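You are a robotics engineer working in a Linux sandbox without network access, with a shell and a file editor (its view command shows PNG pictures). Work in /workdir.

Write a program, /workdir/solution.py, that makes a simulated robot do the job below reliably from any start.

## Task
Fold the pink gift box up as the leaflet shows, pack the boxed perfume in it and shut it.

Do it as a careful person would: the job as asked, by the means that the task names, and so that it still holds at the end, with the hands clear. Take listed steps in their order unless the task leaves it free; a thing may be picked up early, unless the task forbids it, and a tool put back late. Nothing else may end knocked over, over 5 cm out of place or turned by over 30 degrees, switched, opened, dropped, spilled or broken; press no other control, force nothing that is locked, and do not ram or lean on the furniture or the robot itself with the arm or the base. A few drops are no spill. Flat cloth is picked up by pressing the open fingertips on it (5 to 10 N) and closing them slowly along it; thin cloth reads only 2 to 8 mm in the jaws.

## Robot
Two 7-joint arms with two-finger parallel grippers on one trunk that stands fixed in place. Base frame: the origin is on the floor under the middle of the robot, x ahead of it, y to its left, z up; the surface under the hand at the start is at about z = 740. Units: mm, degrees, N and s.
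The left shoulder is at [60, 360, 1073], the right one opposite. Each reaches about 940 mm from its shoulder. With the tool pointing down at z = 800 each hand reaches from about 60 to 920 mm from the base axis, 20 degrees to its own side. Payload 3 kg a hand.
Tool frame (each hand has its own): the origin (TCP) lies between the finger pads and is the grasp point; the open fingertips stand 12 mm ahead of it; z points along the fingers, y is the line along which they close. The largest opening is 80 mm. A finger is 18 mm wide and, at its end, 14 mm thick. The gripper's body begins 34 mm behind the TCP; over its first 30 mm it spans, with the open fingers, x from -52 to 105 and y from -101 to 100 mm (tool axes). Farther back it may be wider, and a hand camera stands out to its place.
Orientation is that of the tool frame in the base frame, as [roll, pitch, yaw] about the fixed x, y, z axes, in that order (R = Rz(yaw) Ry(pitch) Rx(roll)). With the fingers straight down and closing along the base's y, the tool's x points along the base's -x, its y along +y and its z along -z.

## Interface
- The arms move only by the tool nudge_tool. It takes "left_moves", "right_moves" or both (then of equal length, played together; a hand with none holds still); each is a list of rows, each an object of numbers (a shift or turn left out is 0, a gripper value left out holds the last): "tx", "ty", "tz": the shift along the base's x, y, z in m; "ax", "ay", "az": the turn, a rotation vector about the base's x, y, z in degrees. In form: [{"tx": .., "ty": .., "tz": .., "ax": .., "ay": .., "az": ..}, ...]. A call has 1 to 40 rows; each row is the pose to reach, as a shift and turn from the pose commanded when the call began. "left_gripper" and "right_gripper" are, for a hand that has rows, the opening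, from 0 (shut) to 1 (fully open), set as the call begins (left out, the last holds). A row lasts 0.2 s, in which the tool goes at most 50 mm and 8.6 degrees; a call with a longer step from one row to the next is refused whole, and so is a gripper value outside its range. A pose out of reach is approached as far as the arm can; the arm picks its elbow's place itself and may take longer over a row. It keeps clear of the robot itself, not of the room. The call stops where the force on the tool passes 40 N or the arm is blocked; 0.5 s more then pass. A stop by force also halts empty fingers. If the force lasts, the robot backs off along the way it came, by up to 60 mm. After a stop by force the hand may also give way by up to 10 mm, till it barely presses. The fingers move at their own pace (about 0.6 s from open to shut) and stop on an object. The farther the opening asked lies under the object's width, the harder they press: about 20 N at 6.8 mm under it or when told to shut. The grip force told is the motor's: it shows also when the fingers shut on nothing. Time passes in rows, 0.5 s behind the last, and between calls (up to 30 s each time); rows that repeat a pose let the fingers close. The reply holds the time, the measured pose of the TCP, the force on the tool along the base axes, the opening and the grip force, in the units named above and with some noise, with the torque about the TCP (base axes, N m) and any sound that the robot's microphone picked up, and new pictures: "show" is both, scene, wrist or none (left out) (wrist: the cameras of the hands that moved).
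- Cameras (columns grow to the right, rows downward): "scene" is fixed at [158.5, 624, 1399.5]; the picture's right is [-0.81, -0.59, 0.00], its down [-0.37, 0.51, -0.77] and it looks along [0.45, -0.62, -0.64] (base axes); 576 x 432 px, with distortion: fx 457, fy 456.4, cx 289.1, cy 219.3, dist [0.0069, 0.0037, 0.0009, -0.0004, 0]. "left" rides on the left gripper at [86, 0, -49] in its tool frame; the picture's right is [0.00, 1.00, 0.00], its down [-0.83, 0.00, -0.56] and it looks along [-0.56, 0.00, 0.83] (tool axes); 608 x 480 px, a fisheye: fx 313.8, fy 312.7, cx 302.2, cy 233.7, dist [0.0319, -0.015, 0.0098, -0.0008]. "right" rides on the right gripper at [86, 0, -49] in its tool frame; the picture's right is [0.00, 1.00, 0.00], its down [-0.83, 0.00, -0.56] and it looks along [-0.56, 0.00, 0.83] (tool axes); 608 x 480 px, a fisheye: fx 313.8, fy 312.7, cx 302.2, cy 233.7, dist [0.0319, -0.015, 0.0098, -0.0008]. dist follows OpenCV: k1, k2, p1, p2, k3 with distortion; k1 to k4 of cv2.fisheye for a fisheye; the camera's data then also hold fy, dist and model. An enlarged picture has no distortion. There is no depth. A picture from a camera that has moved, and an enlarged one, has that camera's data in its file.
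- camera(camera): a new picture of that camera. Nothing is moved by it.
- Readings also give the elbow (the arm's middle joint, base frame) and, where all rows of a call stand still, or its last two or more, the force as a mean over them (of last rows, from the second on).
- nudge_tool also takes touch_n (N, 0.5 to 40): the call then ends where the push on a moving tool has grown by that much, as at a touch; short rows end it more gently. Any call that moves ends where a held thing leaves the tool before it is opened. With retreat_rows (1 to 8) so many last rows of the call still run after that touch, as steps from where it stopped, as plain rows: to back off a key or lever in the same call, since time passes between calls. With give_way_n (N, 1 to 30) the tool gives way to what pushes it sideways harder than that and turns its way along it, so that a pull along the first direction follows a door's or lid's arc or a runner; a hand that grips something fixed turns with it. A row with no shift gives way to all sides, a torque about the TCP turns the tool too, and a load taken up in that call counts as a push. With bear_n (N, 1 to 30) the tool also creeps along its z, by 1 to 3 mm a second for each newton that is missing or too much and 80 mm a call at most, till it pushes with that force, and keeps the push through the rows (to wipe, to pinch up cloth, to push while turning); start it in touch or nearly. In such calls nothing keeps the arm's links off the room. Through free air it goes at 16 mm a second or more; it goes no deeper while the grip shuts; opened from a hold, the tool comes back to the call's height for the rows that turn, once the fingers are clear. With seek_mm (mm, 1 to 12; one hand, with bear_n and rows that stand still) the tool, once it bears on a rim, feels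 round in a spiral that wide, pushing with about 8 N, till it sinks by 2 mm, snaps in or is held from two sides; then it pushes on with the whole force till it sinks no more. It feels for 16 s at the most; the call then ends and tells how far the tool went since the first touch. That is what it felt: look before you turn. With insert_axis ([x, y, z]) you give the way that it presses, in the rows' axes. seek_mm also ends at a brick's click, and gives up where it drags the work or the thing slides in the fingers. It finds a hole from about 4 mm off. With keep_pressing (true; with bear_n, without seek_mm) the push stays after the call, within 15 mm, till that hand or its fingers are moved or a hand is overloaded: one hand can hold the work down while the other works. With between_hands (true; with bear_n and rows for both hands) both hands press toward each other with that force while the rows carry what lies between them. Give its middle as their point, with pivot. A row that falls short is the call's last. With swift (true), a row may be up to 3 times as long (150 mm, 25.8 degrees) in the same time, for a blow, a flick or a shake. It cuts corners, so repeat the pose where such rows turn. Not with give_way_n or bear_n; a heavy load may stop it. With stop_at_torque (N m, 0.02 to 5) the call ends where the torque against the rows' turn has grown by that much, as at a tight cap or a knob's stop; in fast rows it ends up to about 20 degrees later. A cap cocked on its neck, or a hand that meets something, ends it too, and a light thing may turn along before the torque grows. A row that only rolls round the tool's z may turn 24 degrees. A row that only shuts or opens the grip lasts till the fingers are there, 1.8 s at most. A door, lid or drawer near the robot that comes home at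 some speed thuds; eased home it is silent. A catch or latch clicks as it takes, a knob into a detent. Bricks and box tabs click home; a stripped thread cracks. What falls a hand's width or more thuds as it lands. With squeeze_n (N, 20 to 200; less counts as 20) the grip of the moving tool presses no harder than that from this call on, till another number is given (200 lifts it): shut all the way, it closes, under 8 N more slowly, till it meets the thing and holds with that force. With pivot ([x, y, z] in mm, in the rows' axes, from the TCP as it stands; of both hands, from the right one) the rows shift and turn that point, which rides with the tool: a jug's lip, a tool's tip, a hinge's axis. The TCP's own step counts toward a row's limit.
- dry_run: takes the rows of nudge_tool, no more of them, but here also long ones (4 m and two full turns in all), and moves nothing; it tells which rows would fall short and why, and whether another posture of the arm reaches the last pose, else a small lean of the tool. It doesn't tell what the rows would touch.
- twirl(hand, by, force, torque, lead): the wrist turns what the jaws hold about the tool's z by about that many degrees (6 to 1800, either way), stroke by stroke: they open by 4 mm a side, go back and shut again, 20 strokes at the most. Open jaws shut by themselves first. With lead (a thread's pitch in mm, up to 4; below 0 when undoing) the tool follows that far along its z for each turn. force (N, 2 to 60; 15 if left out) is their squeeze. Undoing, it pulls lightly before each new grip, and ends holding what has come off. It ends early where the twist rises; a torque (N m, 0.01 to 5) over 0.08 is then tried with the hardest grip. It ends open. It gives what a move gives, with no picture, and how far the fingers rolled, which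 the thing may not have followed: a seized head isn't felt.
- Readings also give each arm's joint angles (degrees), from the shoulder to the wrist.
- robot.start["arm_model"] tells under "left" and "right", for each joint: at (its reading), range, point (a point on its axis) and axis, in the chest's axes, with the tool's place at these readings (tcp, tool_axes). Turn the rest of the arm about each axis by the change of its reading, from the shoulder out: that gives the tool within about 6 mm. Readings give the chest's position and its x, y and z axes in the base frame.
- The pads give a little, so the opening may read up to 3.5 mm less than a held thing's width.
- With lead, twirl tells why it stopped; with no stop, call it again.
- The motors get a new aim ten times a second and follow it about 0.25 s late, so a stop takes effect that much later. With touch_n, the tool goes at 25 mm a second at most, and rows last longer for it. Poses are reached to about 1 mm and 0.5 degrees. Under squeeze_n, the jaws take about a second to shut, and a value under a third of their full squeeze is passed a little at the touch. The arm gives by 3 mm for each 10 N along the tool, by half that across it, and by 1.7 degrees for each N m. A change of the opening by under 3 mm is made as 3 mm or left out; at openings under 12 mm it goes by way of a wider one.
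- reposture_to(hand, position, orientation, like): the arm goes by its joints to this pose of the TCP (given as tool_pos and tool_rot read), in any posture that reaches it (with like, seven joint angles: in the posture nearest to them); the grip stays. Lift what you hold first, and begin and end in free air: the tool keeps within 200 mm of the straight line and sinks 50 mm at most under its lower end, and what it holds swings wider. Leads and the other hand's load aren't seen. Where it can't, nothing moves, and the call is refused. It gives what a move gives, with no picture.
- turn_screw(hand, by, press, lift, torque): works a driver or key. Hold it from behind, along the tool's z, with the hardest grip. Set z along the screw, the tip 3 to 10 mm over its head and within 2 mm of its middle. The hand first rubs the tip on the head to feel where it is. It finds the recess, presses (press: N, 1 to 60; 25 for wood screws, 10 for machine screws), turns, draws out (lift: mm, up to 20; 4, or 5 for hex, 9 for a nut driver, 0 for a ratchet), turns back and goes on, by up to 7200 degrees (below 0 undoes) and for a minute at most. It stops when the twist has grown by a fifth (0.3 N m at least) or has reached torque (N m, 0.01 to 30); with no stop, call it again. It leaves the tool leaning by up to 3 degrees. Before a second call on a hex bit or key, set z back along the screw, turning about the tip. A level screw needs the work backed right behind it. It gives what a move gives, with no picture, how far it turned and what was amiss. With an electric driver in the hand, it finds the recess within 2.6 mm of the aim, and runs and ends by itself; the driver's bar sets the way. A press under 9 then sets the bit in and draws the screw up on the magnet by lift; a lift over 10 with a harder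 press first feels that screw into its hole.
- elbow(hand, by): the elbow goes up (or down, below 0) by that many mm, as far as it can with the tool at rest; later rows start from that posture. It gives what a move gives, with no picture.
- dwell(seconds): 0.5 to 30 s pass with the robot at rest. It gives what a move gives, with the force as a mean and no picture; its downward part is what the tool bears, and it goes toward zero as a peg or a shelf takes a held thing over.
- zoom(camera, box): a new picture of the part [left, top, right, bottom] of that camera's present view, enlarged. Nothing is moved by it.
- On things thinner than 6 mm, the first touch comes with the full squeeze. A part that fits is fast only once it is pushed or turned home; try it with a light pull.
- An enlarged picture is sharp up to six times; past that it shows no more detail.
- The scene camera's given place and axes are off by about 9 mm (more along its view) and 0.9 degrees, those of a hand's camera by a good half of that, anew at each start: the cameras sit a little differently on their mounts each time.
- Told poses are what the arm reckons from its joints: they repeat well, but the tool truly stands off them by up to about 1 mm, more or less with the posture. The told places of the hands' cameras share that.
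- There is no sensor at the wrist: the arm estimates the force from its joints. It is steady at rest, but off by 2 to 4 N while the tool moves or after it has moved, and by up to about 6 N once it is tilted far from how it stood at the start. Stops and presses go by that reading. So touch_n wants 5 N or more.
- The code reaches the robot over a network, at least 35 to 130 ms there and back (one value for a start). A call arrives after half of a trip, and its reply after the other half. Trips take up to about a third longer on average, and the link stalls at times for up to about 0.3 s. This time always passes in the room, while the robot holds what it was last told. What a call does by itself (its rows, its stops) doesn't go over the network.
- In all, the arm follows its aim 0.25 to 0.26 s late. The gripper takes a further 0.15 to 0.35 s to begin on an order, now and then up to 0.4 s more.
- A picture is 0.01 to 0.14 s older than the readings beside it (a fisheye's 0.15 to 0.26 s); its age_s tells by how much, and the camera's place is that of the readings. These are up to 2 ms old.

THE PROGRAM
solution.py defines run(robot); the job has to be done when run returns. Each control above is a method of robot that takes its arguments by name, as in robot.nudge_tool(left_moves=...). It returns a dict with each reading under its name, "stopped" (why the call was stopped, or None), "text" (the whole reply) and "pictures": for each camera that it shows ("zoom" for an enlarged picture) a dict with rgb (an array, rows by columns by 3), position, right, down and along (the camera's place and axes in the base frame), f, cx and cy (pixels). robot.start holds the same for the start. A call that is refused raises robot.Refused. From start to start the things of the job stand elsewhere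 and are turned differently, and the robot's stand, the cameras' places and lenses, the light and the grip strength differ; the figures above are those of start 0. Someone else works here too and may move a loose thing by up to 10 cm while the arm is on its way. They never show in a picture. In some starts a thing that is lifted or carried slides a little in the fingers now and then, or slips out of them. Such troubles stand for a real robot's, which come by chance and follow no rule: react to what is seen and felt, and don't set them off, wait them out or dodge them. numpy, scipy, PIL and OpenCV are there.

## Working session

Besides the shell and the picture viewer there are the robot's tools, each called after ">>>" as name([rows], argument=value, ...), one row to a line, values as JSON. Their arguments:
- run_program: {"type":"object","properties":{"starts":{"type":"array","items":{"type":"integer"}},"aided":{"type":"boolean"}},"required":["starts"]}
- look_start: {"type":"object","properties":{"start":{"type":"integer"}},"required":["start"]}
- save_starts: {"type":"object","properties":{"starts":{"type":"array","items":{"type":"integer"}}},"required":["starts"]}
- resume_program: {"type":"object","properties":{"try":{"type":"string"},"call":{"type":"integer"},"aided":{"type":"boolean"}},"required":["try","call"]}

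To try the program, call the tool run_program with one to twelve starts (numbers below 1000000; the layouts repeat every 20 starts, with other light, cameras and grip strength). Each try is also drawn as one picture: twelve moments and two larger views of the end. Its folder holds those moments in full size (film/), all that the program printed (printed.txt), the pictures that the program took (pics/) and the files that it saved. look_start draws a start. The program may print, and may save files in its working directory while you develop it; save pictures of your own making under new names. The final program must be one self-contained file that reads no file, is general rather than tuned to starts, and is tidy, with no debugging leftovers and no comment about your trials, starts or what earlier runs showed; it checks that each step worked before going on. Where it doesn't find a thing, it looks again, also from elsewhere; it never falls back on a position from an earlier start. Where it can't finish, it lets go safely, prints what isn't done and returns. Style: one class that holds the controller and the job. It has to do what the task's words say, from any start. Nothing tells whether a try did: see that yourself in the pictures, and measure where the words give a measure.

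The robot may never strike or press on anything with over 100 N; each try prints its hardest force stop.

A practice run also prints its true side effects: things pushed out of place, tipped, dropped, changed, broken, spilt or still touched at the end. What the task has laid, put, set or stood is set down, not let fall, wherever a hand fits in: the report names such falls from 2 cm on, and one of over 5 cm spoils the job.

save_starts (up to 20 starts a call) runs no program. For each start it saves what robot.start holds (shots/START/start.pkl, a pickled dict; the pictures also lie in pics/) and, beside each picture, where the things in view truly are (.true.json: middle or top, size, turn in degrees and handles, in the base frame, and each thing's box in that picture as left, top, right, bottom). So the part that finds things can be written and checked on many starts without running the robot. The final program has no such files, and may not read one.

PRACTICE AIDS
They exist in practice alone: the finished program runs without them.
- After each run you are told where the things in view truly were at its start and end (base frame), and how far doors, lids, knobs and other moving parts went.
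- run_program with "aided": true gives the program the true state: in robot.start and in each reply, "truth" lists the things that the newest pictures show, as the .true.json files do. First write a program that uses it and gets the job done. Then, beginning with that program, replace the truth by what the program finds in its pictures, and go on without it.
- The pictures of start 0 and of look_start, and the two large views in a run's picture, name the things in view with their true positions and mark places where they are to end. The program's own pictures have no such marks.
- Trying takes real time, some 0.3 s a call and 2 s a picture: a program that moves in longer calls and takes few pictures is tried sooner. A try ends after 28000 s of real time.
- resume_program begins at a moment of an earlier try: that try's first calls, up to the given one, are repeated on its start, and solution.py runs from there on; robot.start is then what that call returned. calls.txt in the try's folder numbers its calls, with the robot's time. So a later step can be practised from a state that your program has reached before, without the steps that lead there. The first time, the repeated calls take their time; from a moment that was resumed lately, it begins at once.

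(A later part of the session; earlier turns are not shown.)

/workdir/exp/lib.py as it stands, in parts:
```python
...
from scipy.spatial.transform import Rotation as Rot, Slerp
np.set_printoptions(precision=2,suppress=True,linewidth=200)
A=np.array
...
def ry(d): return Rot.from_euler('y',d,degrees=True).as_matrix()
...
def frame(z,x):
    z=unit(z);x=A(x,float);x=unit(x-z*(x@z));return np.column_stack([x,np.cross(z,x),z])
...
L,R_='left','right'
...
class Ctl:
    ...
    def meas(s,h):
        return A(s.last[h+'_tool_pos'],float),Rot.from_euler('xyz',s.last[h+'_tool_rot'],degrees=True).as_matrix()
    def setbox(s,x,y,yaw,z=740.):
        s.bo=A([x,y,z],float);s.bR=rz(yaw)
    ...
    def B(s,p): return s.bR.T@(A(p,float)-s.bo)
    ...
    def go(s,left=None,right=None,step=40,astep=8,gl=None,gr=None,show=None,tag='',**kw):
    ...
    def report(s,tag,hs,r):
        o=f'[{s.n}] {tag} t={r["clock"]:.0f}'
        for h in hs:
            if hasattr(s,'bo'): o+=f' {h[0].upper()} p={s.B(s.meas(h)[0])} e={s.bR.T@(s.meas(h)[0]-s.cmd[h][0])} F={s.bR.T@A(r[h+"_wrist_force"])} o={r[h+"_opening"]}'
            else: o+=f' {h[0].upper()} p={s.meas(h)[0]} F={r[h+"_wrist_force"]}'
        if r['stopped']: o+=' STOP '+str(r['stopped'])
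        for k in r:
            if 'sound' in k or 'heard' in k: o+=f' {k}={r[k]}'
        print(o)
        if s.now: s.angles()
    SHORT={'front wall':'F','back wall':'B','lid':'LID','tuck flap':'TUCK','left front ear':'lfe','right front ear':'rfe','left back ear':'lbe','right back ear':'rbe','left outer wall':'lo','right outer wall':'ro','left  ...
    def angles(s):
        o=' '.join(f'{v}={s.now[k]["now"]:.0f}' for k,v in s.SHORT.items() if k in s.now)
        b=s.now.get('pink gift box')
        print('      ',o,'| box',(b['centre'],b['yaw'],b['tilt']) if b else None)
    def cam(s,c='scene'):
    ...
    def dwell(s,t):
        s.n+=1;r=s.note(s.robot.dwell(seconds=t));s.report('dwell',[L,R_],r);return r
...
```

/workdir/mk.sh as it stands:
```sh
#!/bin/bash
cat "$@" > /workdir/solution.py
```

>>> run_program(starts=[0], aided=true)

```text
start 0: the program ran to its end; ended at 49 s after 16 calls; force stops 0; side effects: gift box is still touched; picture: runs/005_start0/film.png
truly, at the start (base frame, mm): pink gift box middle [532.0, 153.0, 741.0], turned -80.0 degrees; boxed perfume middle [581.0, -165.0, 756.0], turned 160.0 degrees; pink gift box inside top [536.0, 154.0, 743.0], turned -80.0 degrees; pink gift box left wall top middle [505.0, 301.0, 741.0], turned to 0.0 degrees (shut 90.0, open 0.0); pink gift box left outer wall middle [511.0, 269.0, 741.0], turned to -0.0 degrees (shut 90.0, open 0.0); pink gift box left front ear middle [432.0, 245.0, 741.0], turned to -0.0 degrees (shut 90.0, open 0.0); pink gift box left inner wall middle [499.0, 332.0, 741.0], turned to 0.0 degrees (shut 90.0, open 0.0); pink gift box left back ear middle [593.0, 275.0, 741.0], turned to 0.0 degrees (shut 90.0, open 0.0); pink gift box front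 wall middle [451.0, 138.0, 741.0], turned to 0.0 degrees (shut 90.0, open 0.0); pink gift box back wall middle [614.0, 168.0, 741.0], turned to -0.0 degrees (shut 90.0, open 0.0); pink gift box left lid wing middle [677.0, 280.0, 741.0], turned to 0.0 degrees (shut 90.0, open 0.0); pink gift box lid middle [694.0, 183.0, 741.0], turned to -0.0 degrees (shut 90.0, open 0.0); pink gift box right front ear middle [472.0, 32.0, 741.0], turned to -0.0 degrees (shut 90.0, open 0.0); pink gift box right outer wall middle [553.0, 38.0, 741.0], turned to -0.0 degrees (shut 90.0, open 0.0); pink gift box right back ear middle [632.0, 61.0, 741.0], turned to 0.0 degrees (shut 90.0, open 0.0); pink gift box right wall top middle [559.0, 6.0, 741.0], turned to 0.0 degrees (shut 90.0, open 0.0)
truly, at the end (base frame, mm): pink gift box middle [533.0, 155.0, 741.0], turned -79.0 degrees; pink gift box inside top [537.0, 155.0, 743.0], turned -79.0 degrees; pink gift box right outer wall middle [555.0, 39.0, 742.0], turned to 0.0 degrees (shut 90.0, open 0.0); pink gift box left inner wall middle [500.0, 333.0, 743.0], turned to 0.7 degrees (shut 90.0, open 0.0); pink gift box left wall top middle [506.0, 302.0, 742.0], turned to 1.1 degrees (shut 90.0, open 0.0); pink gift box front wall middle [452.0, 140.0, 742.0], turned to 0.0 degrees (shut 90.0, open 0.0); pink gift box back wall middle [615.0, 170.0, 741.0], turned to 0.0 degrees (shut 90.0, open 0.0); pink gift box right front ear middle [473.0, 33.0, 742.0], turned to 0.0 degrees (shut 90.0, open 0.0); pink gift box right back ear middle [633.0, 63.0, 742.0], turned to 0.0 degrees (shut 90.0, open 0.0); pink gift box left outer wall middle [512.0, 270.0, 742.0], turned to 0.4 degrees (shut 90.0, open 0.0); pink gift box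 left front ear middle [433.0, 247.0, 742.0], turned to 0.0 degrees (shut 90.0, open 0.0); pink gift box left back ear middle [594.0, 276.0, 742.0], turned to 0.0 degrees (shut 90.0, open 0.0); pink gift box lid middle [695.0, 185.0, 741.0], turned to -0.0 degrees (shut 90.0, open 0.0); pink gift box right lid wing middle [713.0, 88.0, 742.0], turned to 0.0 degrees (shut 90.0, open 0.0); pink gift box left lid wing middle [678.0, 282.0, 742.0], turned to 0.0 degrees (shut 90.0, open 0.0); pink gift box tuck flap middle [771.0, 199.0, 741.0], turned to 0.0 degrees (shut 90.0, open 0.0)
truly, parts that move: pink gift box left wall top turns from 90 (shut) to 0 (open) degrees: 0 at the start, 0 to 1.1 on the way, 1.1 at the end; pink gift box left outer wall turns from 90 (shut) to 0 (open) degrees: -0 at the start, -0 to 2.2 on the way, 0.4 at the end; pink gift box left front ear turns from 90 (shut) to 0 (open) degrees: -0 at the start, -0 to -0 on the way, 0 at the end; pink gift box left inner wall turns from 90 (shut) to 0 (open) degrees: 0 at the start, 0 to 0.7 on the way, 0.7 at the end; pink gift box left back ear turns from 90 (shut) to 0 (open) degrees: 0 at the start, 0 to 0 on the way, 0 at the end; pink gift box front wall turns from 90 (shut) to 0 (open) degrees: 0 at the start, 0 to 0 on the way, 0 at the end; pink gift box back wall turns from 90 (shut) to 0 (open) degrees: -0 at the start, -0 to -0 on the way, 0 at the end; pink gift box left lid wing turns from 90 (shut) to 0 (open) degrees: 0 at the start, 0 to 0 on the way, 0 at the end
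 0.18   12.6 ] e=[-2.59  0.18 -0.1 ] F=[-4.63  0.24  0.3 ] o=0.0
       F=0 B=0 LID=-0 lfe=0 rfe=0 lbe=0 rbe=0 lo=0 ro=0 lt=-0 rt=-0 li=-0 ri=-0 | box ([533.0, 155.0, 741.0], -80.0, 0)
[6] a=5 t=14 L p=[-218.7     0.11   17.3 ] e=[-2.4   0.11 -0.15] F=[-4.53  1.34 -0.1 ] o=0.0
       F=0 B=0 LID=-0 lfe=0 rfe=0 lbe=0 rbe=0 lo=2 ro=0 lt=0 rt=-0 li=0 ri=-0 | box ([533.0, 155.0, 741.0], -80.0, 0)
[7] a=10 t=14 L p=[-215.4    -0.19   21.7 ] e=[ 0.28 -0.19 -0.46] F=[ 0.7   0.48 -0.6 ] o=0.0
       F=0 B=0 LID=-0 lfe=0 rfe=0 lbe=0 rbe=0 lo=0 ro=0 lt=1 rt=-0 li=1 ri=-0 | box ([533.0, 154.0, 741.0], -79.0, 0)
[8] a=20 t=16 L p=[-213.16   -0.19   31.6 ] e=[ 0.05 -0.19  0.26] F=[ 1.31  0.47 -1.1 ] o=0.0
       F=0 B=0 LID=-0 lfe=0 rfe=0 lbe=0 rbe=0 lo=0 ro=0 lt=1 rt=-0 li=1 ri=-0 | box ([533.0, 154.0, 741.0], -79.0, 0)
[9] a=40 t=17 L p=[-203.38   -0.66   36.9 ] e=[ 0.37 -0.66 -0.32] F=[ 1.23  0.08 -0.8 ] o=0.0
       F=0 B=0 LID=-0 lfe=0 rfe=0 lbe=0 rbe=0 lo=0 ro=0 lt=1 rt=-0 li=1 ri=-0 | box ([533.0, 155.0, 741.0], -79.0, 0)
[10] a=60 t=19 L p=[-189.39   -0.87   45.7 ] e=[-0.14 -0.87 -0.04] F=[0.55 0.21 0.2 ] o=0.0
       F=0 B=0 LID=-0 lfe=0 rfe=0 lbe=0 rbe=0 lo=0 ro=0 lt=1 rt=-0 li=1 ri=-0 | box ([533.0, 155.0, 741.0], -79.0, 0)
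[11] a=90 t=22 L p=[-162.1    -0.58   50.6 ] e=[-0.1  -0.58 -0.25] F=[ 0.81 -0.56  0.1 ] o=0.0
       F=0 B=0 LID=-0 lfe=0 rfe=0 lbe=0 rbe=0 lo=0 ro=0 lt=1 rt=-0 li=1 ri=-0 | box ([533.0, 155.0, 741.0], -79.0, 0)
[12] off t=22 L p=[-229.73   -0.21   56.7 ] e=[ 0.27 -0.21 -0.3 ] F=[ 1.57  0.83 -0.1 ] o=0.0
       F=0 B=0 LID=-0 lfe=0 rfe=0 lbe=0 rbe=0 lo=0 ro=0 lt=1 rt=-0 li=1 ri=-0 | box ([533.0, 155.0, 741.0], -79.0, 0)
[13] dwell t=28 L p=[-230.06   -0.86   57.  ] e=[-0.06 -0.86  0.  ] F=[1.18 0.9  0.1 ] o=0.0 R p=[49.04  1.08 17.1 ] e=[0.12 0.08 0.  ] F=[ 3.17 -2.1  11.4 ] o=0.0
       F=0 B=0 LID=-0 lfe=0 rfe=0 lbe=0 rbe=0 lo=0 ro=0 lt=1 rt=-0 li=1 ri=-0 | box ([533.0, 155.0, 741.0], -79.0, 0)
[14] cam scene
       F=0 B=0 LID=-0 lfe=0 rfe=0 lbe=0 rbe=0 lo=0 ro=0 lt=1 rt=-0 li=1 ri=-0 | box ([533.0, 155.0, 741.0], -79.0, 0)
[15] dwell t=49 L p=[-230.06   -0.86   57.  ] e=[-0.06 -0.86  0.  ] F=[1.36 0.77 0.2 ] o=0.0 R p=[48.85  1.11 17.1 ] e=[-0.08  0.12  0.  ] F=[ 2.77 -1.52 11.3 ] o=0.0
       F=0 B=0 LID=-0 lfe=0 rfe=0 lbe=0 rbe=0 lo=0 ro=0 lt=1 rt=-0 li=1 ri=-0 | box ([533.0, 155.0, 741.0], -79.0, 0)
[16] cam scene
       F=0 B=0 LID=-0 lfe=0 rfe=0 lbe=0 rbe=0 lo=0 ro=0 lt=1 rt=-0 li=1 ri=-0 | box ([533.0, 155.0, 741.0], -79.0, 0)
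```

```bash
cd /workdir; head -c 2500 runs/005_start0/printed.txt; ls -la runs/005_start0/film; python3 -c "
import cv2; print(cv2.imread('runs/005_start0/film/'+sorted(__import__('os').listdir('runs/005_start0/film'))[0]).shape)"
```

```text
[1]  t=4 L p=[-229.8    0.    22.6] e=[0.2 0.  0.6] F=[1.64 0.62 1.1 ] o=0.0 R p=[53.22  0.01 26.6 ] e=[-0.74  0.01  0.27] F=[0.31 0.04 0.3 ] o=0.0
       F=0 B=-0 lfe=-0 rfe=-0 lbe=0 rbe=0 lo=-0 ro=-0 lt=0 rt=0 li=0 ri=0 rw=0 | box ([532.0, 153.0, 741.0], -80.0, 0)
[2] touch table t=7 L p=[-229.86    0.22   12.3 ] e=[0. 0. 0.] F=[0.64 0.19 1.7 ] o=0.0 STOP stopped in row 13 (left hand): the force on the tool changed by as much as was asked; the commanded pose now lies on the row's line, as far along as the tool got
       F=0 B=-0 lfe=-0 rfe=-0 lbe=0 rbe=0 lo=-0 ro=-0 lt=0 rt=0 li=0 ri=0 rw=0 | box ([532.0, 153.0, 741.0], -80.0, 0)
clock: 7.3
left_tool_pos: [491.1, 379.4, 752.3]
left_tool_rot: [-179.9, 0.0, 100.4]
left_wrist_force: [0.3, -0.6, 1.7]
left_torque: [0.0, 0.15, -0.07]
left_opening: 0.0
left_grasp_force: 15.9
left_joint angles: [1.4, 24.4, -2.6, 147.0, 6.8, 8.8, -87.2]
left_elbow: [266.0, 359.0, 1327.2]
right_tool_pos: [541.8, 100.4, 766.1]
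right_tool_rot: [180.0, 19.2, -79.6]
right_wrist_force: [0.5, -0.8, 0.1]
r
z0 0.2999999999999545
[3]  t=8 L p=[-229.84    0.32   12.3 ] e=[ 0.16  0.32 -0.4 ] F=[0.83 0.66 0.9 ] o=0.0
       F=0 B=-0 lfe=-0 rfe=-0 lbe=0 rbe=0 lo=-0 ro=-0 lt=0 rt=0 li=0 ri=0 rw=0 | box ([532.0, 153.0, 741.0], -80.0, 0)
[4] hold t=11 R p=[48.93  1.   17.1 ] e=[0. 0. 0.] F=[ 2.47 -2.08 11.4 ] o=0.0
       F=0 B=0 LID=-0 lfe=0 rfe=0 lbe=0 rbe=0 lo=0 ro=0 lt=-0 rt=-0 li=-0 ri=-0 | box ([533.0, 155.0, 741.0], -80.0, 0)
clock: 10.6
left_tool_pos: [490.8, 379.3, 752.7]
left_tool_rot: [-179.9, -0.1, 100.4]
left_wrist_force: [0.9, -0.7, 0.8]
left_mean force: [1.0, -0.69, 0.95]
left_torque: [-0.01, 0.14, -0.06]
left_opening: 0.0
left_grasp_force: 15.9
left_joint angles: [1.4, 24.4, -2.6, 147.1, 6.8, 8.8, -87.2]
left_elbow: [265.0, 359.0, 1327.1]
right_tool_pos: [542.0, 105.3, 757.1]
right_tool_rot: [-179.8, 19.2, -79
[5] push t=12 L p=[-219.09    0.18   12.6 ] e=[-2.59  0.18 -0.1 ] F=[-4.63  0.24  0.3 ] o=0.0
       F=0 B=0 LID=-0 lfe=0 rfe=0 lbe=0 rbe=0 lo=0 ro=0 lt=-0 rt=-0 li=-0 ri=-0 | box ([533.0, 155.0, 741.0], -80.0, 0)
[6] a=5 t=14 L p=[-218.7     0.11   17.3 ] e=[-2.4   0.11 -0.15] F=[-4.53  1.34 -0.1 ] o=0.0
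       F=0 B=0 LID=-0 lfe=0 rfe=0 lbe=0 rbe=0 lo=2 ro=0 lt=0 rt=-0 li=0 ri=-0 | box ([533.0, 155.0, 741.0], -80.0, 0)
[7] a=10 t=14 L p=[-215.4    -0.19   21.7 ] e=[ 0.28 -0.19 -0.46] F=[ 0.7   0.48 -0.6 ] o=0.0
       F=0 B=0 LID=-0 lfe=0 rfe=0 lbe=0 rbe=0 lo=0 ro=0 lt=1 rt=-0 li=1 ri=-0 | box ([533.0, 154.0, 741.0], -79.total 2884
drwxr-xr-x 2 agent agent   4096 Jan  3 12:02 .
drwxr-xr-x 4 agent agent   4096 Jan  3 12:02 ..
-rw-r--r-- 1 agent agent 255764 Jan  1  1970 00_0s.png
-rw-r--r-- 1 agent agent 227180 Jan  1  1970 01_7s.png
-rw-r--r-- 1 agent agent 242116 Jan  1  1970 02_13s.png
-rw-r--r-- 1 agent agent 242902 Jan  1  1970 03_14s.png
-rw-r--r-- 1 agent agent 244982 Jan  1  1970 04_16s.png
-rw-r--r-- 1 agent agent 246671 Jan  1  1970 05_17s.png
-rw-r--r-- 1 agent agent 250135 Jan  1  1970 06_22s.png
-rw-r--r-- 1 agent agent 244086 Jan  1  1970 07_23s.png
-rw-r--r-- 1 agent agent 232063 Jan  1  1970 08_28s.png
-rw-r--r-- 1 agent agent 244062 Jan  1  1970 09_28s.png
-rw-r--r-- 1 agent agent 243901 Jan  1  1970 10_49s.png
-rw-r--r-- 1 agent agent 243901 Jan  1  1970 11_49s.png
(400, 640, 3)
```

View /workdir/runs/005_start0/film.png

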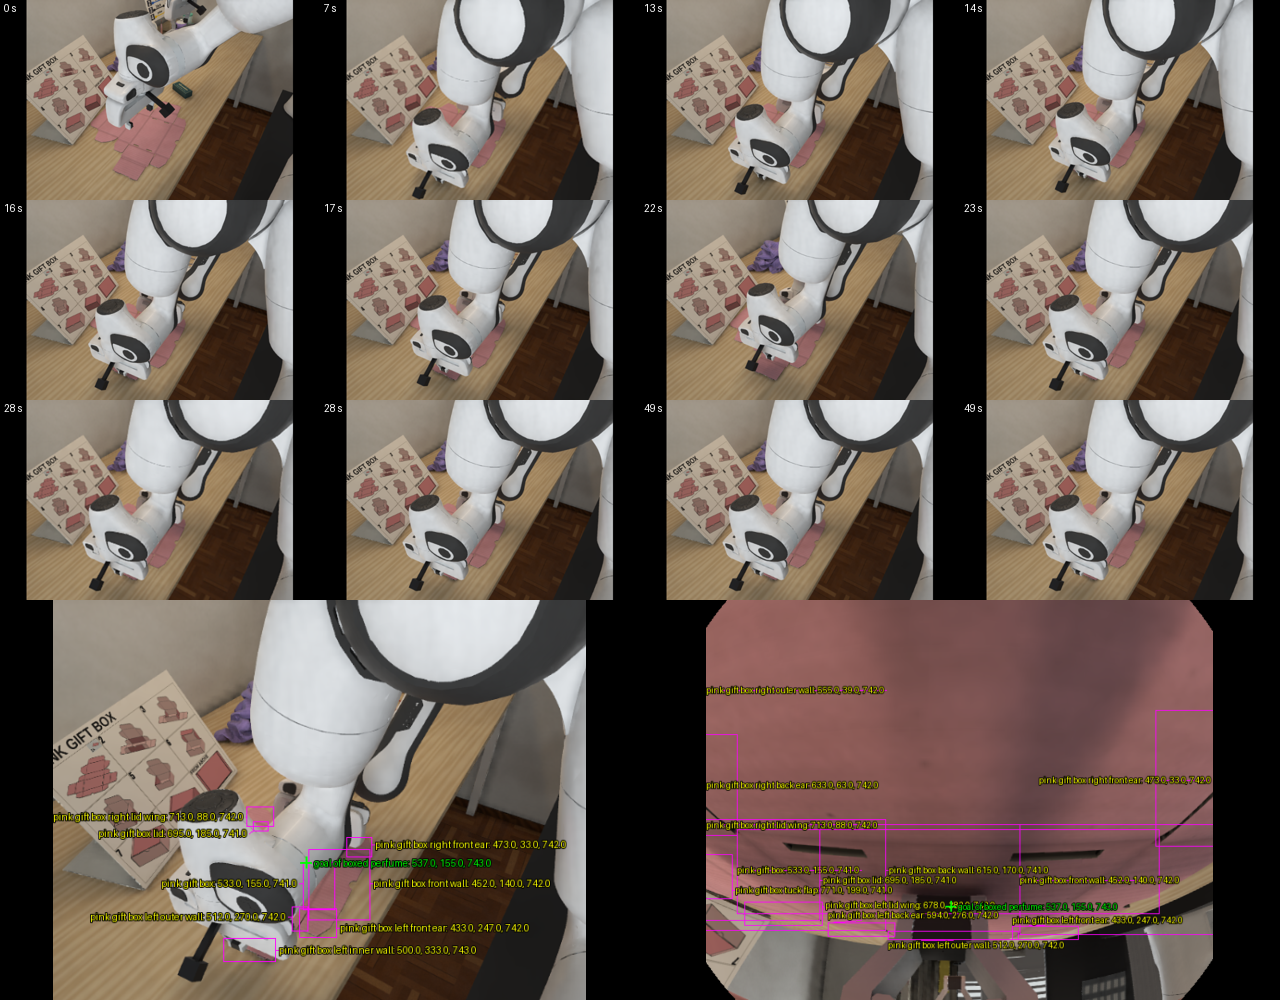

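```bash
cd /workdir; cat > exp/e4.py <<'E'
def run(robot):
    c=Ctl(robot);c.setbox(532.22,153.25,-79.64)
    W=c.W
    def at(p,R,loc): return W(A(p,float)-R@A(loc,float),R)
    Rr=frame([-0.25,0,-1],[0,-1,0]);Rl=frame([0,0,-1],[0,-1,0])
    c.go(left=[at([-230,0,120],Rl,[0,0,12])],right=[at([70,0,200],Rr,[0,0,12]),at([70,0,10],Rr,[0,0,12])],gl=0,gr=0,show='both')
    r=c.go(right=at([70,0,-5],Rr,[0,0,12]),step=1,touch_n=5,tag='touch')
    r=c.go(right=[c.cmd[R_]]*10,bear_n=20,keep_pressing=True,tag='hold')
    sg=np.sign(Rl[0,1])
    for name,Rl,loc,g,pre in (('back',Rl,[0,14*sg,12],0,1.0),('pad',ry(-3)@Rl,[0,-40*sg,12],80,1.0)):
        print('=====',name)
        c.go(left=[at([-222,0,60],Rl,loc),at([-222,0,6],Rl,loc)],gl=g)
        c.go(left=at([-222,0,-5],Rl,loc),step=1,touch_n=5,tag='touch table')
        p=c.B(c.meas(L)[0])+Rl@A(loc);print('pt',p);z0=p[2]+0.3
        c.go(left=at([-216,0,z0],Rl,loc))
        c.go(left=at([-200,0,z0],Rl,loc),step=1,touch_n=6,tag='touch edge')
        p=c.B(c.meas(L)[0])+Rl@A(loc);print('pt',p)
        r=-88-p[0]-2
        for a in (0,2,4,7,10,15,20,30):
            t=np.radians(a)
            c.go(left=at([-88-r*np.cos(t),0,z0+r*np.sin(t)],Rl,loc),step=2,tag=f'a={a}')
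        c.go(left=at([-230,0,60],Rl,loc),tag='off')
        c.dwell(3)
E
./mk.sh exp/lib.py exp/e4.py
```

```text
(no output)
```

>>> run_program(starts=[0], aided=true)

```text
start 0: the program ran to its end; ended at 55 s after 31 calls; force stops 0; side effects: gift box is still touched; picture: runs/006_start0/film.png
truly, at the start (base frame, mm): pink gift box middle [532.0, 153.0, 741.0], turned -80.0 degrees; boxed perfume middle [581.0, -165.0, 756.0], turned 160.0 degrees; pink gift box inside top [536.0, 154.0, 743.0], turned -80.0 degrees; pink gift box left wall top middle [505.0, 301.0, 741.0], turned to 0.0 degrees (shut 90.0, open 0.0); pink gift box left outer wall middle [511.0, 269.0, 741.0], turned to -0.0 degrees (shut 90.0, open 0.0); pink gift box left front ear middle [432.0, 245.0, 741.0], turned to -0.0 degrees (shut 90.0, open 0.0); pink gift box left inner wall middle [499.0, 332.0, 741.0], turned to 0.0 degrees (shut 90.0, open 0.0); pink gift box left back ear middle [593.0, 275.0, 741.0], turned to 0.0 degrees (shut 90.0, open 0.0); pink gift box front wall middle [451.0, 138.0, 741.0], turned to 0.0 degrees (shut 90.0, open 0.0); pink gift box back wall middle [614.0, 168.0, 741.0], turned to -0.0 degrees (shut 90.0, open 0.0); pink gift box left lid wing middle [677.0, 280.0, 741.0], turned to 0.0 degrees (shut 90.0, open 0.0); pink gift box lid middle [694.0, 183.0, 741.0], turned to -0.0 degrees (shut 90.0, open 0.0); pink gift box right front ear middle [472.0, 32.0, 741.0], turned to -0.0 degrees (shut 90.0, open 0.0); pink gift box right outer wall middle [553.0, 38.0, 741.0], turned to -0.0 degrees (shut 90.0, open 0.0); pink gift box right back ear middle [632.0, 61.0, 741.0], turned to 0.0 degrees (shut 90.0,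 open 0.0); pink gift box right wall top middle [559.0, 6.0, 741.0], turned to 0.0 degrees (shut 90.0, open 0.0)
truly, at the end (base frame, mm): pink gift box middle [534.0, 155.0, 741.0], turned -79.0 degrees; pink gift box inside top [538.0, 156.0, 743.0], turned -79.0 degrees; pink gift box right outer wall middle [556.0, 40.0, 742.0], turned to 0.1 degrees (shut 90.0, open 0.0); pink gift box left inner wall middle [500.0, 334.0, 742.0], turned to 0.1 degrees (shut 90.0, open 0.0); pink gift box right wall top middle [562.0, 8.0, 742.0], turned to 0.0 degrees (shut 90.0, open 0.0); pink gift box left wall top middle [506.0, 303.0, 742.0], turned to -0.0 degrees (shut 90.0, open 0.0); pink gift box right back ear middle [634.0, 64.0, 742.0], turned to 0.0 degrees (shut 90.0, open 0.0); pink gift box right front ear middle [474.0, 34.0, 742.0], turned to 0.0 degrees (shut 90.0, open 0.0); pink gift box left outer wall middle [512.0, 271.0, 742.0], turned to 0.1 degrees (shut 90.0, open 0.0); pink gift box right inner wall middle [568.0, -23.0, 742.0], turned to -0.0 degrees (shut 90.0, open 0.0); pink gift box front wall middle [453.0, 140.0, 742.0], turned to 0.0 degrees (shut 90.0, open 0.0); pink gift box back wall middle [616.0, 171.0, 742.0], turned to 0.0 degrees (shut 90.0, open 0.0); pink gift box left front ear middle [434.0, 247.0, 742.0], turned to 0.0 degrees (shut 90.0, open 0.0); pink gift box left back ear middle [594.0, 277.0, 742.0], turned to 0.0 degrees (shut 90.0, open 0.0); pink gift box right lid wing middle [714.0, 90.0, 742.0], turned to 0.0 degrees (shut 90.0, open 0.0); pink gift box lid middle [696.0, 186.0, 742.0], turned to -0.0 degrees (shut 90.0, open 0.0)
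truly, parts that move: pink gift box left wall top turns from 90 (shut) to 0 (open) degrees: 0 at the start, 0 to 10.7 on the way, -0 at the end; pink gift box left outer wall turns from 90 (shut) to 0 (open) degrees: -0 at the start, -0 to 10.1 on the way, 0.1 at the end; pink gift box left front ear turns from 90 (shut) to 0 (open) degrees: -0 at the start, -0 to -0 on the way, 0 at the end; pink gift box left inner wall turns from 90 (shut) to 0 (open) degrees: 0 at the start, 0 to 10.1 on the way, 0.1 at the end; pink gift box left back ear turns from 90 (shut) to 0 (open) degrees: 0 at the start, 0 to 0 on the way, 0 at the end; pink gift box front wall turns from 90 (shut) to 0 (open) degrees: 0 at the start, 0 to 0 on the way, 0 at the end; pink gift box back wall turns from 90 (shut) to 0 (open) degrees: -0 at the start, -0 to -0 on the way, 0 at the end; pink gift box left lid wing turns from 90 (shut) to 0 (open) degrees: 0 at the start, 0 to 0 on the way, 0 at the end
y as much as was asked; the commanded pose now lies on the row's line, as far along as the tool got
       F=0 B=0 LID=-0 lfe=0 rfe=0 lbe=0 rbe=0 lo=1 ro=0 lt=-0 rt=0 li=0 ri=0 rw=0 | box ([534.0, 155.0, 741.0], -79.0, 0)
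pt [-210.47   -0.04    1.62]
[22] a=0 t=39 L p=[-171.03    0.04   15.9 ] e=[-1.88  0.04  0.  ] F=[-4.99  1.62  0.9 ] o=80.1
       F=0 B=0 LID=-0 lfe=0 rfe=0 lbe=0 rbe=0 lo=1 ro=0 lt=-0 rt=0 li=0 ri=0 rw=0 | box ([534.0, 155.0, 741.0], -79.0, 0)
[23] a=2 t=40 L p=[-170.92    0.12   20.  ] e=[-1.84  0.12 -0.1 ] F=[-5.15  1.86  1.1 ] o=80.1
       F=0 B=0 LID=-0 lfe=0 rfe=0 lbe=0 rbe=0 lo=2 ro=0 lt=0 rt=0 li=0 ri=0 rw=0 | box ([534.0, 155.0, 741.0], -79.0, 0)
[24] a=4 t=41 L p=[-170.74   -0.02   24.  ] e=[-1.88 -0.02 -0.3 ] F=[-5.21  0.95  1.3 ] o=80.1
       F=0 B=0 LID=-0 lfe=0 rfe=0 lbe=0 rbe=0 lo=2 ro=0 lt=2 rt=0 li=2 ri=0 rw=0 | box ([534.0, 155.0, 741.0], -79.0, 0)
[25] a=7 t=43 L p=[-170.07    0.27   30.  ] e=[-1.82  0.27 -0.58] F=[-5.01  0.41  1.2 ] o=80.1
       F=0 B=0 LID=-0 lfe=0 rfe=0 lbe=0 rbe=0 lo=3 ro=0 lt=4 rt=0 li=4 ri=-0 rw=0 | box ([534.0, 155.0, 741.0], -79.0, 0)
[26] a=10 t=44 L p=[-168.21    0.44   36.8 ] e=[-0.9   0.44 -0.02] F=[-4.09 -0.68  1.6 ] o=80.1
       F=0 B=0 LID=-0 lfe=0 rfe=0 lbe=0 rbe=0 lo=4 ro=0 lt=6 rt=0 li=6 ri=-0 rw=0 | box ([534.0, 155.0, 741.0], -79.0, 0)
[27] a=15 t=46 L p=[-165.82    0.2    46.8 ] e=[-0.77  0.2  -0.28] F=[-3.21  0.79  1.5 ] o=80.1
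       F=0 B=0 LID=-0 lfe=0 rfe=0 lbe=0 rbe=0 lo=7 ro=0 lt=9 rt=0 li=9 ri=-0 rw=0 | box ([534.0, 155.0, 741.0], -79.0, 0)
[28] a=20 t=48 L p=[-161.84    0.29   57.2 ] e=[0.05 0.29 0.1 ] F=[-0.21  1.06 -0.6 ] o=79.5
       F=0 B=0 LID=-0 lfe=0 rfe=0 lbe=0 rbe=0 lo=0 ro=0 lt=-0 rt=0 li=0 ri=-0 rw=0 | box ([534.0, 155.0, 741.0], -79.0, 0)
[29] a=30 t=50 L p=[-152.85   -0.03   76.2 ] e=[ 0.16 -0.03  0.07] F=[-0.06  1.33 -0.8 ] o=79.5
       F=0 B=0 LID=-0 lfe=0 rfe=0 lbe=0 rbe=0 lo=0 ro=0 lt=-0 rt=0 li=0 ri=-0 rw=0 | box ([534.0, 155.0, 741.0], -79.0, 0)
[30] off t=51 L p=[-191.      0.33   74.1 ] e=[-0.32  0.33  0.02] F=[ 0.87 -0.26  0.2 ] o=79.5
       F=0 B=0 LID=-0 lfe=0 rfe=0 lbe=0 rbe=0 lo=0 ro=0 lt=-0 rt=0 li=0 ri=-0 rw=0 | box ([534.0, 155.0, 741.0], -79.0, 0)
[31] dwell t=55 L p=[-190.79    0.4    74.1 ] e=[-0.11  0.4   0.02] F=[ 0.79 -0.14  0.4 ] o=79.5 R p=[70.79  2.69 16.5 ] e=[-0.85  1.48  0.4 ] F=[ 3.33 -3.46 19.  ] o=0.0
       F=0 B=0 LID=-0 lfe=0 rfe=0 lbe=0 rbe=0 lo=0 ro=0 lt=-0 rt=0 li=0 ri=-0 rw=0 | box ([534.0, 155.0, 741.0], -79.0, 0)
```

```bash
cd /workdir; cat > p.sh <<'E'
#!/bin/bash
d=$(ls -d /workdir/runs/* | tail -${1:-1} | head -1); echo $d; cut -c1-${2:-230} $d/printed.txt
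E
chmod +x p.sh; ./p.sh | sed -e 's/F=0 B=-\?0 //; s/lfe.*lo=/lo=/'
```

```text
/workdir/runs/006_start0
[1]  t=3 L p=[-229.83   -0.19  132.1 ] e=[ 0.17 -0.19  0.1 ] F=[1.77 0.79 1.2 ] o=0.0 R p=[72.52 -0.06 21.1 ] e=[-0.39 -0.06 -0.54] F=[-0.48 -0.42  1.1 ] o=0.0
       LID=-0 lo=-0 ro=-0 lt=0 rt=0 li=0 ri=0 rw=0 | box ([532.0, 153.0, 741.0], -80.0, 0)
[2] touch t=5 R p=[72.72 -0.1  17.9 ] e=[0. 0. 0.] F=[0.58 0.4  1.6 ] o=0.0 STOP stopped in row 8 (right hand): the force on the tool changed by as much as was asked; the commanded pose now lies on the row's line, as far along as 
       LID=0 lo=-0 ro=0 lt=-0 rt=-0 li=-0 ri=-0 rw=0 | box ([532.0, 153.0, 741.0], -80.0, 0)
[3] hold t=8 R p=[71.64  1.22 16.1 ] e=[0. 0. 0.] F=[ 4.4  -5.38 18.3 ] o=0.0
       LID=-0 lo=-0 ro=0 lt=-0 rt=-0 li=-0 ri=-0 rw=0 | box ([533.0, 155.0, 741.0], -80.0, 0)
===== back
[4]  t=9 L p=[-235.93   -0.2    18.1 ] e=[ 0.07 -0.2   0.1 ] F=[0.17 1.49 0.8 ] o=0.0
       LID=-0 lo=0 ro=0 lt=-0 rt=-0 li=-0 ri=-0 rw=0 | box ([534.0, 155.0, 741.0], -80.0, 0)
[5] touch table t=12 L p=[-235.91   -1.21   12.4 ] e=[0. 0. 0.] F=[0.01 0.61 1.1 ] o=0.0 STOP stopped in row 9 (left hand): the force on the tool changed by as much as was asked; the commanded pose now lies on the row's line, as f
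       LID=-0 lo=0 ro=0 lt=-0 rt=-0 li=-0 ri=-0 rw=0 | box ([534.0, 155.0, 741.0], -80.0, 0)
pt [-221.91   -1.21    0.4 ]
[6]  t=12 L p=[-229.89    0.02   12.9 ] e=[0.11 0.02 0.2 ] F=[-0.57  0.21 -0.1 ] o=0.0
       LID=-0 lo=0 ro=0 lt=-0 rt=-0 li=-0 ri=-0 rw=0 | box ([534.0, 155.0, 741.0], -80.0, 0)
[7] touch edge t=15 L p=[-223.59    0.6    12.6 ] e=[0. 0. 0.] F=[-1.34  1.57  0.4 ] o=0.0 STOP stopped in row 10 (left hand): the force on the tool changed by as much as was asked; the commanded pose now lies on the row's line, a
       LID=-0 lo=0 ro=0 lt=-0 rt=-0 li=-0 ri=-0 rw=0 | box ([534.0, 155.0, 741.0], -80.0, 0)
pt [-209.59    0.6     0.6 ]
[8] a=0 t=16 L p=[-223.34   -0.26   12.5 ] e=[-1.75 -0.26 -0.2 ] F=[-8.22  1.2   0.5 ] o=0.0
       LID=-0 lo=0 ro=0 lt=-0 rt=-0 li=-0 ri=-0 rw=0 | box ([533.0, 155.0, 741.0], -79.0, 0)
[9] a=2 t=17 L p=[-223.45   -0.34   16.5 ] e=[-1.94 -0.34 -0.37] F=[-6.44  0.36 -0.2 ] o=0.0
       LID=-0 lo=1 ro=0 lt=1 rt=-0 li=0 ri=-0 rw=0 | box ([533.0, 155.0, 741.0], -79.0, 0)
[10] a=4 t=18 L p=[-222.94   -0.33   20.7 ] e=[-1.65 -0.33 -0.34] F=[-6.73  0.42  0.6 ] o=0.0
       LID=-0 lo=2 ro=0 lt=2 rt=-0 li=2 ri=-0 rw=0 | box ([533.0, 155.0, 741.0], -79.0, 0)
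[11] a=7 t=19 L p=[-222.06   -0.49   26.6 ] e=[-1.36 -0.49 -0.67] F=[-6.46  0.27  0.6 ] o=0.0
       LID=-0 lo=3 ro=0 lt=4 rt=-0 li=4 ri=-0 rw=0 | box ([533.0, 155.0, 741.0], -79.0, 0)
[12] a=10 t=21 L p=[-220.89   -0.2    33.4 ] e=[-1.12 -0.2  -0.07] F=[-4.23  0.77  0.3 ] o=0.0
       LID=-0 lo=3 ro=0 lt=7 rt=-0 li=7 ri=-0 rw=0 | box ([534.0, 155.0, 741.0], -79.0, 0)
[13] a=15 t=22 L p=[-218.52   -0.02   43.4 ] e=[-1.   -0.02 -0.25] F=[-3.61  0.25  0.2 ] o=0.0
       LID=-0 lo=6 ro=0 lt=9 rt=-0 li=9 ri=-0 rw=0 | box ([534.0, 155.0, 741.0], -79.0, 0)
[14] a=20 t=24 L p=[-214.97   -0.06   54.  ] e=[-0.59 -0.06  0.4 ] F=[-2.9  -0.28 -0.6 ] o=0.0
       LID=-0 lo=10 ro=0 lt=11 rt=-0 li=10 ri=-0 rw=0 | box ([534.0, 155.0, 741.0], -79.0, 0)
[15] a=30 t=27 L p=[-204.85    0.22   72.  ] e=[ 0.72  0.22 -0.49] F=[-0.19 -0.47 -1.5 ] o=0.0
       LID=-0 lo=0 ro=0 lt=-0 rt=0 li=0 ri=0 rw=0 | box ([534.0, 155.0, 741.0], -79.0, 0)
[16] off t=28 L p=[-243.33   -0.06   71.9 ] e=[ 0.67 -0.06 -0.1 ] F=[ 0.9  -0.06 -0.8 ] o=0.0
       LID=-0 lo=0 ro=0 lt=-0 rt=0 li=0 ri=0 rw=0 | box ([534.0, 155.0, 741.0], -79.0, 0)
[17] dwell t=31 L p=[-243.31    0.04   71.8 ] e=[ 0.69  0.04 -0.2 ] F=[ 0.72  0.07 -1.1 ] o=0.0 R p=[71.01  2.25 16.4 ] e=[-0.63  1.03  0.3 ] F=[ 3.51 -4.71 19.7 ] o=0.0
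       LID=-0 lo=0 ro=0 lt=-0 rt=0 li=0 ri=0 rw=0 | box ([534.0, 155.0, 741.0], -79.0, 0)
===== pad
[18]  t=33 L p=[-182.05   -0.18   20.2 ] e=[ 0.63 -0.18  0.12] F=[1.67 0.81 1.3 ] o=79.5
       LID=-0 lo=0 ro=0 lt=-0 rt=0 li=0 ri=0 rw=0 | box ([534.0, 155.0, 741.0], -79.0, 0)
[19] touch table t=35 L p=[-182.44   -0.62   15.6 ] e=[0. 0. 0.] F=[1.72 0.5  1.8 ] o=79.5 STOP stopped in row 7 (left hand): the force on the tool changed by as much as was asked; the commanded pose now lies on the row's line, as
       LID=-0 lo=0 ro=0 lt=-0 rt=0 li=0 ri=0 rw=0 | box ([534.0, 155.0, 741.0], -79.0, 0)
pt [-221.75   -0.62    1.52]
[20]  t=36 L p=[-176.34    0.5    14.9 ] e=[ 0.35  0.5  -1.  ] F=[1.64 0.62 1.4 ] o=79.5
       LID=-0 lo=0 ro=0 lt=-0 rt=0 li=0 ri=0 rw=0 | box ([534.0, 155.0, 741.0], -79.0, 0)
[21] touch edge t=38 L p=[-171.15   -0.04   15.7 ] e=[0. 0. 0.] F=[-0.42  1.6   0.9 ] o=79.8 STOP stopped in row 10 (left hand): the force on the tool changed by as much as was asked; the commanded pose now lies on the row's line,
       LID=-0 lo=1 ro=0 lt=-0 rt=0 li=0 ri=0 rw=0 | box ([534.0, 155.0, 741.0], -79.0, 0)
pt [-210.47   -0.04    1.62]
[22] a=0 t=39 L p=[-171.03    0.04   15.9 ] e=[-1.88  0.04  0.  ] F=[-4.99  1.62  0.9 ] o=80.1
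       LID=-0 lo=1 ro=0 lt=-0 rt=0 li=0 ri=0 rw=0 | box ([534.0, 155.0, 741.0], -79.0, 0)
[23] a=2 t=40 L p=[-170.92    0.12   20.  ] e=[-1.84  0.12 -0.1 ] F=[-5.15  1.86  1.1 ] o=80.1
       LID=-0 lo=2 ro=0 lt=0 rt=0 li=0 ri=0 rw=0 | box ([534.0, 155.0, 741.0], -79.0, 0)
[24] a=4 t=41 L p=[-170.74   -0.02   24.  ] e=[-1.88 -0.02 -0.3 ] F=[-5.21  0.95  1.3 ] o=80.1
       LID=-0 lo=2 ro=0 lt=2 rt=0 li=2 ri=0 rw=0 | box ([534.0, 155.0, 741.0], -79.0, 0)
[25] a=7 t=43 L p=[-170.07    0.27   30.  ] e=[-1.82  0.27 -0.58] F=[-5.01  0.41  1.2 ] o=80.1
       LID=-0 lo=3 ro=0 lt=4 rt=0 li=4 ri=-0 rw=0 | box ([534.0, 155.0, 741.0], -79.0, 0)
[26] a=10 t=44 L p=[-168.21    0.44   36.8 ] e=[-0.9   0.44 -0.02] F=[-4.09 -0.68  1.6 ] o=80.1
       LID=-0 lo=4 ro=0 lt=6 rt=0 li=6 ri=-0 rw=0 | box ([534.0, 155.0, 741.0], -79.0, 0)
[27] a=15 t=46 L p=[-165.82    0.2    46.8 ] e=[-0.77  0.2  -0.28] F=[-3.21  0.79  1.5 ] o=80.1
       LID=-0 lo=7 ro=0 lt=9 rt=0 li=9 ri=-0 rw=0 | box ([534.0, 155.0, 741.0], -79.0, 0)
[28] a=20 t=48 L p=[-161.84    0.29   57.2 ] e=[0.05 0.29 0.1 ] F=[-0.21  1.06 -0.6 ] o=79.5
       LID=-0 lo=0 ro=0 lt=-0 rt=0 li=0 ri=-0 rw=0 | box ([534.0, 155.0, 741.0], -79.0, 0)
[29] a=30 t=50 L p=[-152.85   -0.03   76.2 ] e=[ 0.16 -0.03  0.07] F=[-0.06  1.33 -0.8 ] o=79.5
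       LID=-0 lo=0 ro=0 lt=-0 rt=0 li=0 ri=-0 rw=0 | box ([534.0, 155.0, 741.0], -79.0, 0)
[30] off t=51 L p=[-191.      0.33   74.1 ] e=[-0.32  0.33  0.02] F=[ 0.87 -0.26  0.2 ] o=79.5
       LID=-0 lo=0 ro=0 lt=-0 rt=0 li=0 ri=-0 rw=0 | box ([534.0, 155.0, 741.0], -79.0, 0)
[31] dwell t=55 L p=[-190.79    0.4    74.1 ] e=[-0.11  0.4   0.02] F=[ 0.79 -0.14  0.4 ] o=79.5 R p=[70.79  2.69 16.5 ] e=[-0.85  1.48  0.4 ] F=[ 3.33 -3.46 19.  ] o=0.0
       LID=-0 lo=0 ro=0 lt=-0 rt=0 li=0 ri=-0 rw=0 | box ([534.0, 155.0, 741.0], -79.0, 0)
```

```bash
cd /workdir; python3 - <<'E'
s=open('exp/lib.py').read()
s=s.replace("""o+=' STOP '+str(r['stopped'])""","""o+=' STOP '+str(r['stopped']).replace('the force on the tool changed by as much as was asked','touch').split(';')[0][:110]""")
s=s.replace("""for k,v in s.SHORT.items() if k in s.now)""","""for k,v in s.SHORT.items() if k in s.now and abs(s.now[k]['now'])>0.5)""")
s=s.replace("""        print(o)
        if s.now: s.angles()""","""        print(o,s.angles(False) if s.now else '')""")
s=s.replace("def angles(s):","def angles(s,pr=True):")
s=s.replace("""        print('      ',o,'| box',(b['centre'],b['yaw'],b['tilt']) if b else None)""","""        o=f"| {o} | {[int(v) for v in b['centre']]} {b['yaw']:.0f} {b['tilt']}" if b else '| '+o
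        if pr: print('      ',o)
        return o""")
s=s.replace("np.set_printoptions(precision=2","np.set_printoptions(precision=1")
open('exp/lib.py','w').write(s)
E
cat > exp/e5.py <<'E'
def run(robot):
    c=Ctl(robot);c.setbox(532.22,153.25,-79.64)
    W=c.W
    def at(p,R,loc): return W(A(p,float)-R@A(loc,float),R)
    Rr=frame([-0.3,0,-1],[1,0,0]);Rl=frame([0.15,0,-1],[-1,0,0])
    c.go(left=[at([-60,-130,120],Rl,[0,0,12])],right=[at([70,20,200],Rr,[0,0,12]),at([70,20,10],Rr,[0,0,12])],gl=0,gr=0,show='both')
    r=c.go(right=at([70,20,-5],Rr,[0,0,12]),step=1,touch_n=5,tag='touch')
    r=c.go(right=[c.cmd[R_]]*10,bear_n=15,keep_pressing=True,tag='hold')
    Rl=frame([0,0,-1],[-1,0,0]);loc=[0,14*np.sign(Rl[1,1]),12];X=-65
    def arc(a,r): t=np.radians(a);return at([X,-54-r*np.cos(t),0.7+r*np.sin(t)],Rl,loc)
    for top in (45,90,120,150,165):
        print('=====',top)
        a0=c.T['front wall']['now']
        c.go(left=[at([X,-122,75],Rl,loc),at([X,-122,0.7],Rl,loc)],tag=None)
        if a0<12:
            c.go(left=at([X,-100,0.7],Rl,loc),step=1,touch_n=6,tag='touch edge')
            p=c.B(c.meas(L)[0])+Rl@A(loc);r=-54-p[1]-2
            c.go(left=[arc(a,r-a/8) for a in range(0,46,5)],step=3,tag='lift')
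        else: c.go(left=[arc(45,50)],step=5,tag='under')
        if top>45: c.go(left=[arc(a,50) for a in range(45,top+1,5)],step=5,tag='fold')
        c.dwell(1)
        c.go(left=[arc(a,50) for a in range(top,44,-5)]+[at([X,-125,35],Rl,loc),at([X,-125,75],Rl,loc)],step=5,tag='off')
        c.dwell(3)
    c.dwell(30)
E
./mk.sh exp/lib.py exp/e5.py
```

```text
(no output)
```

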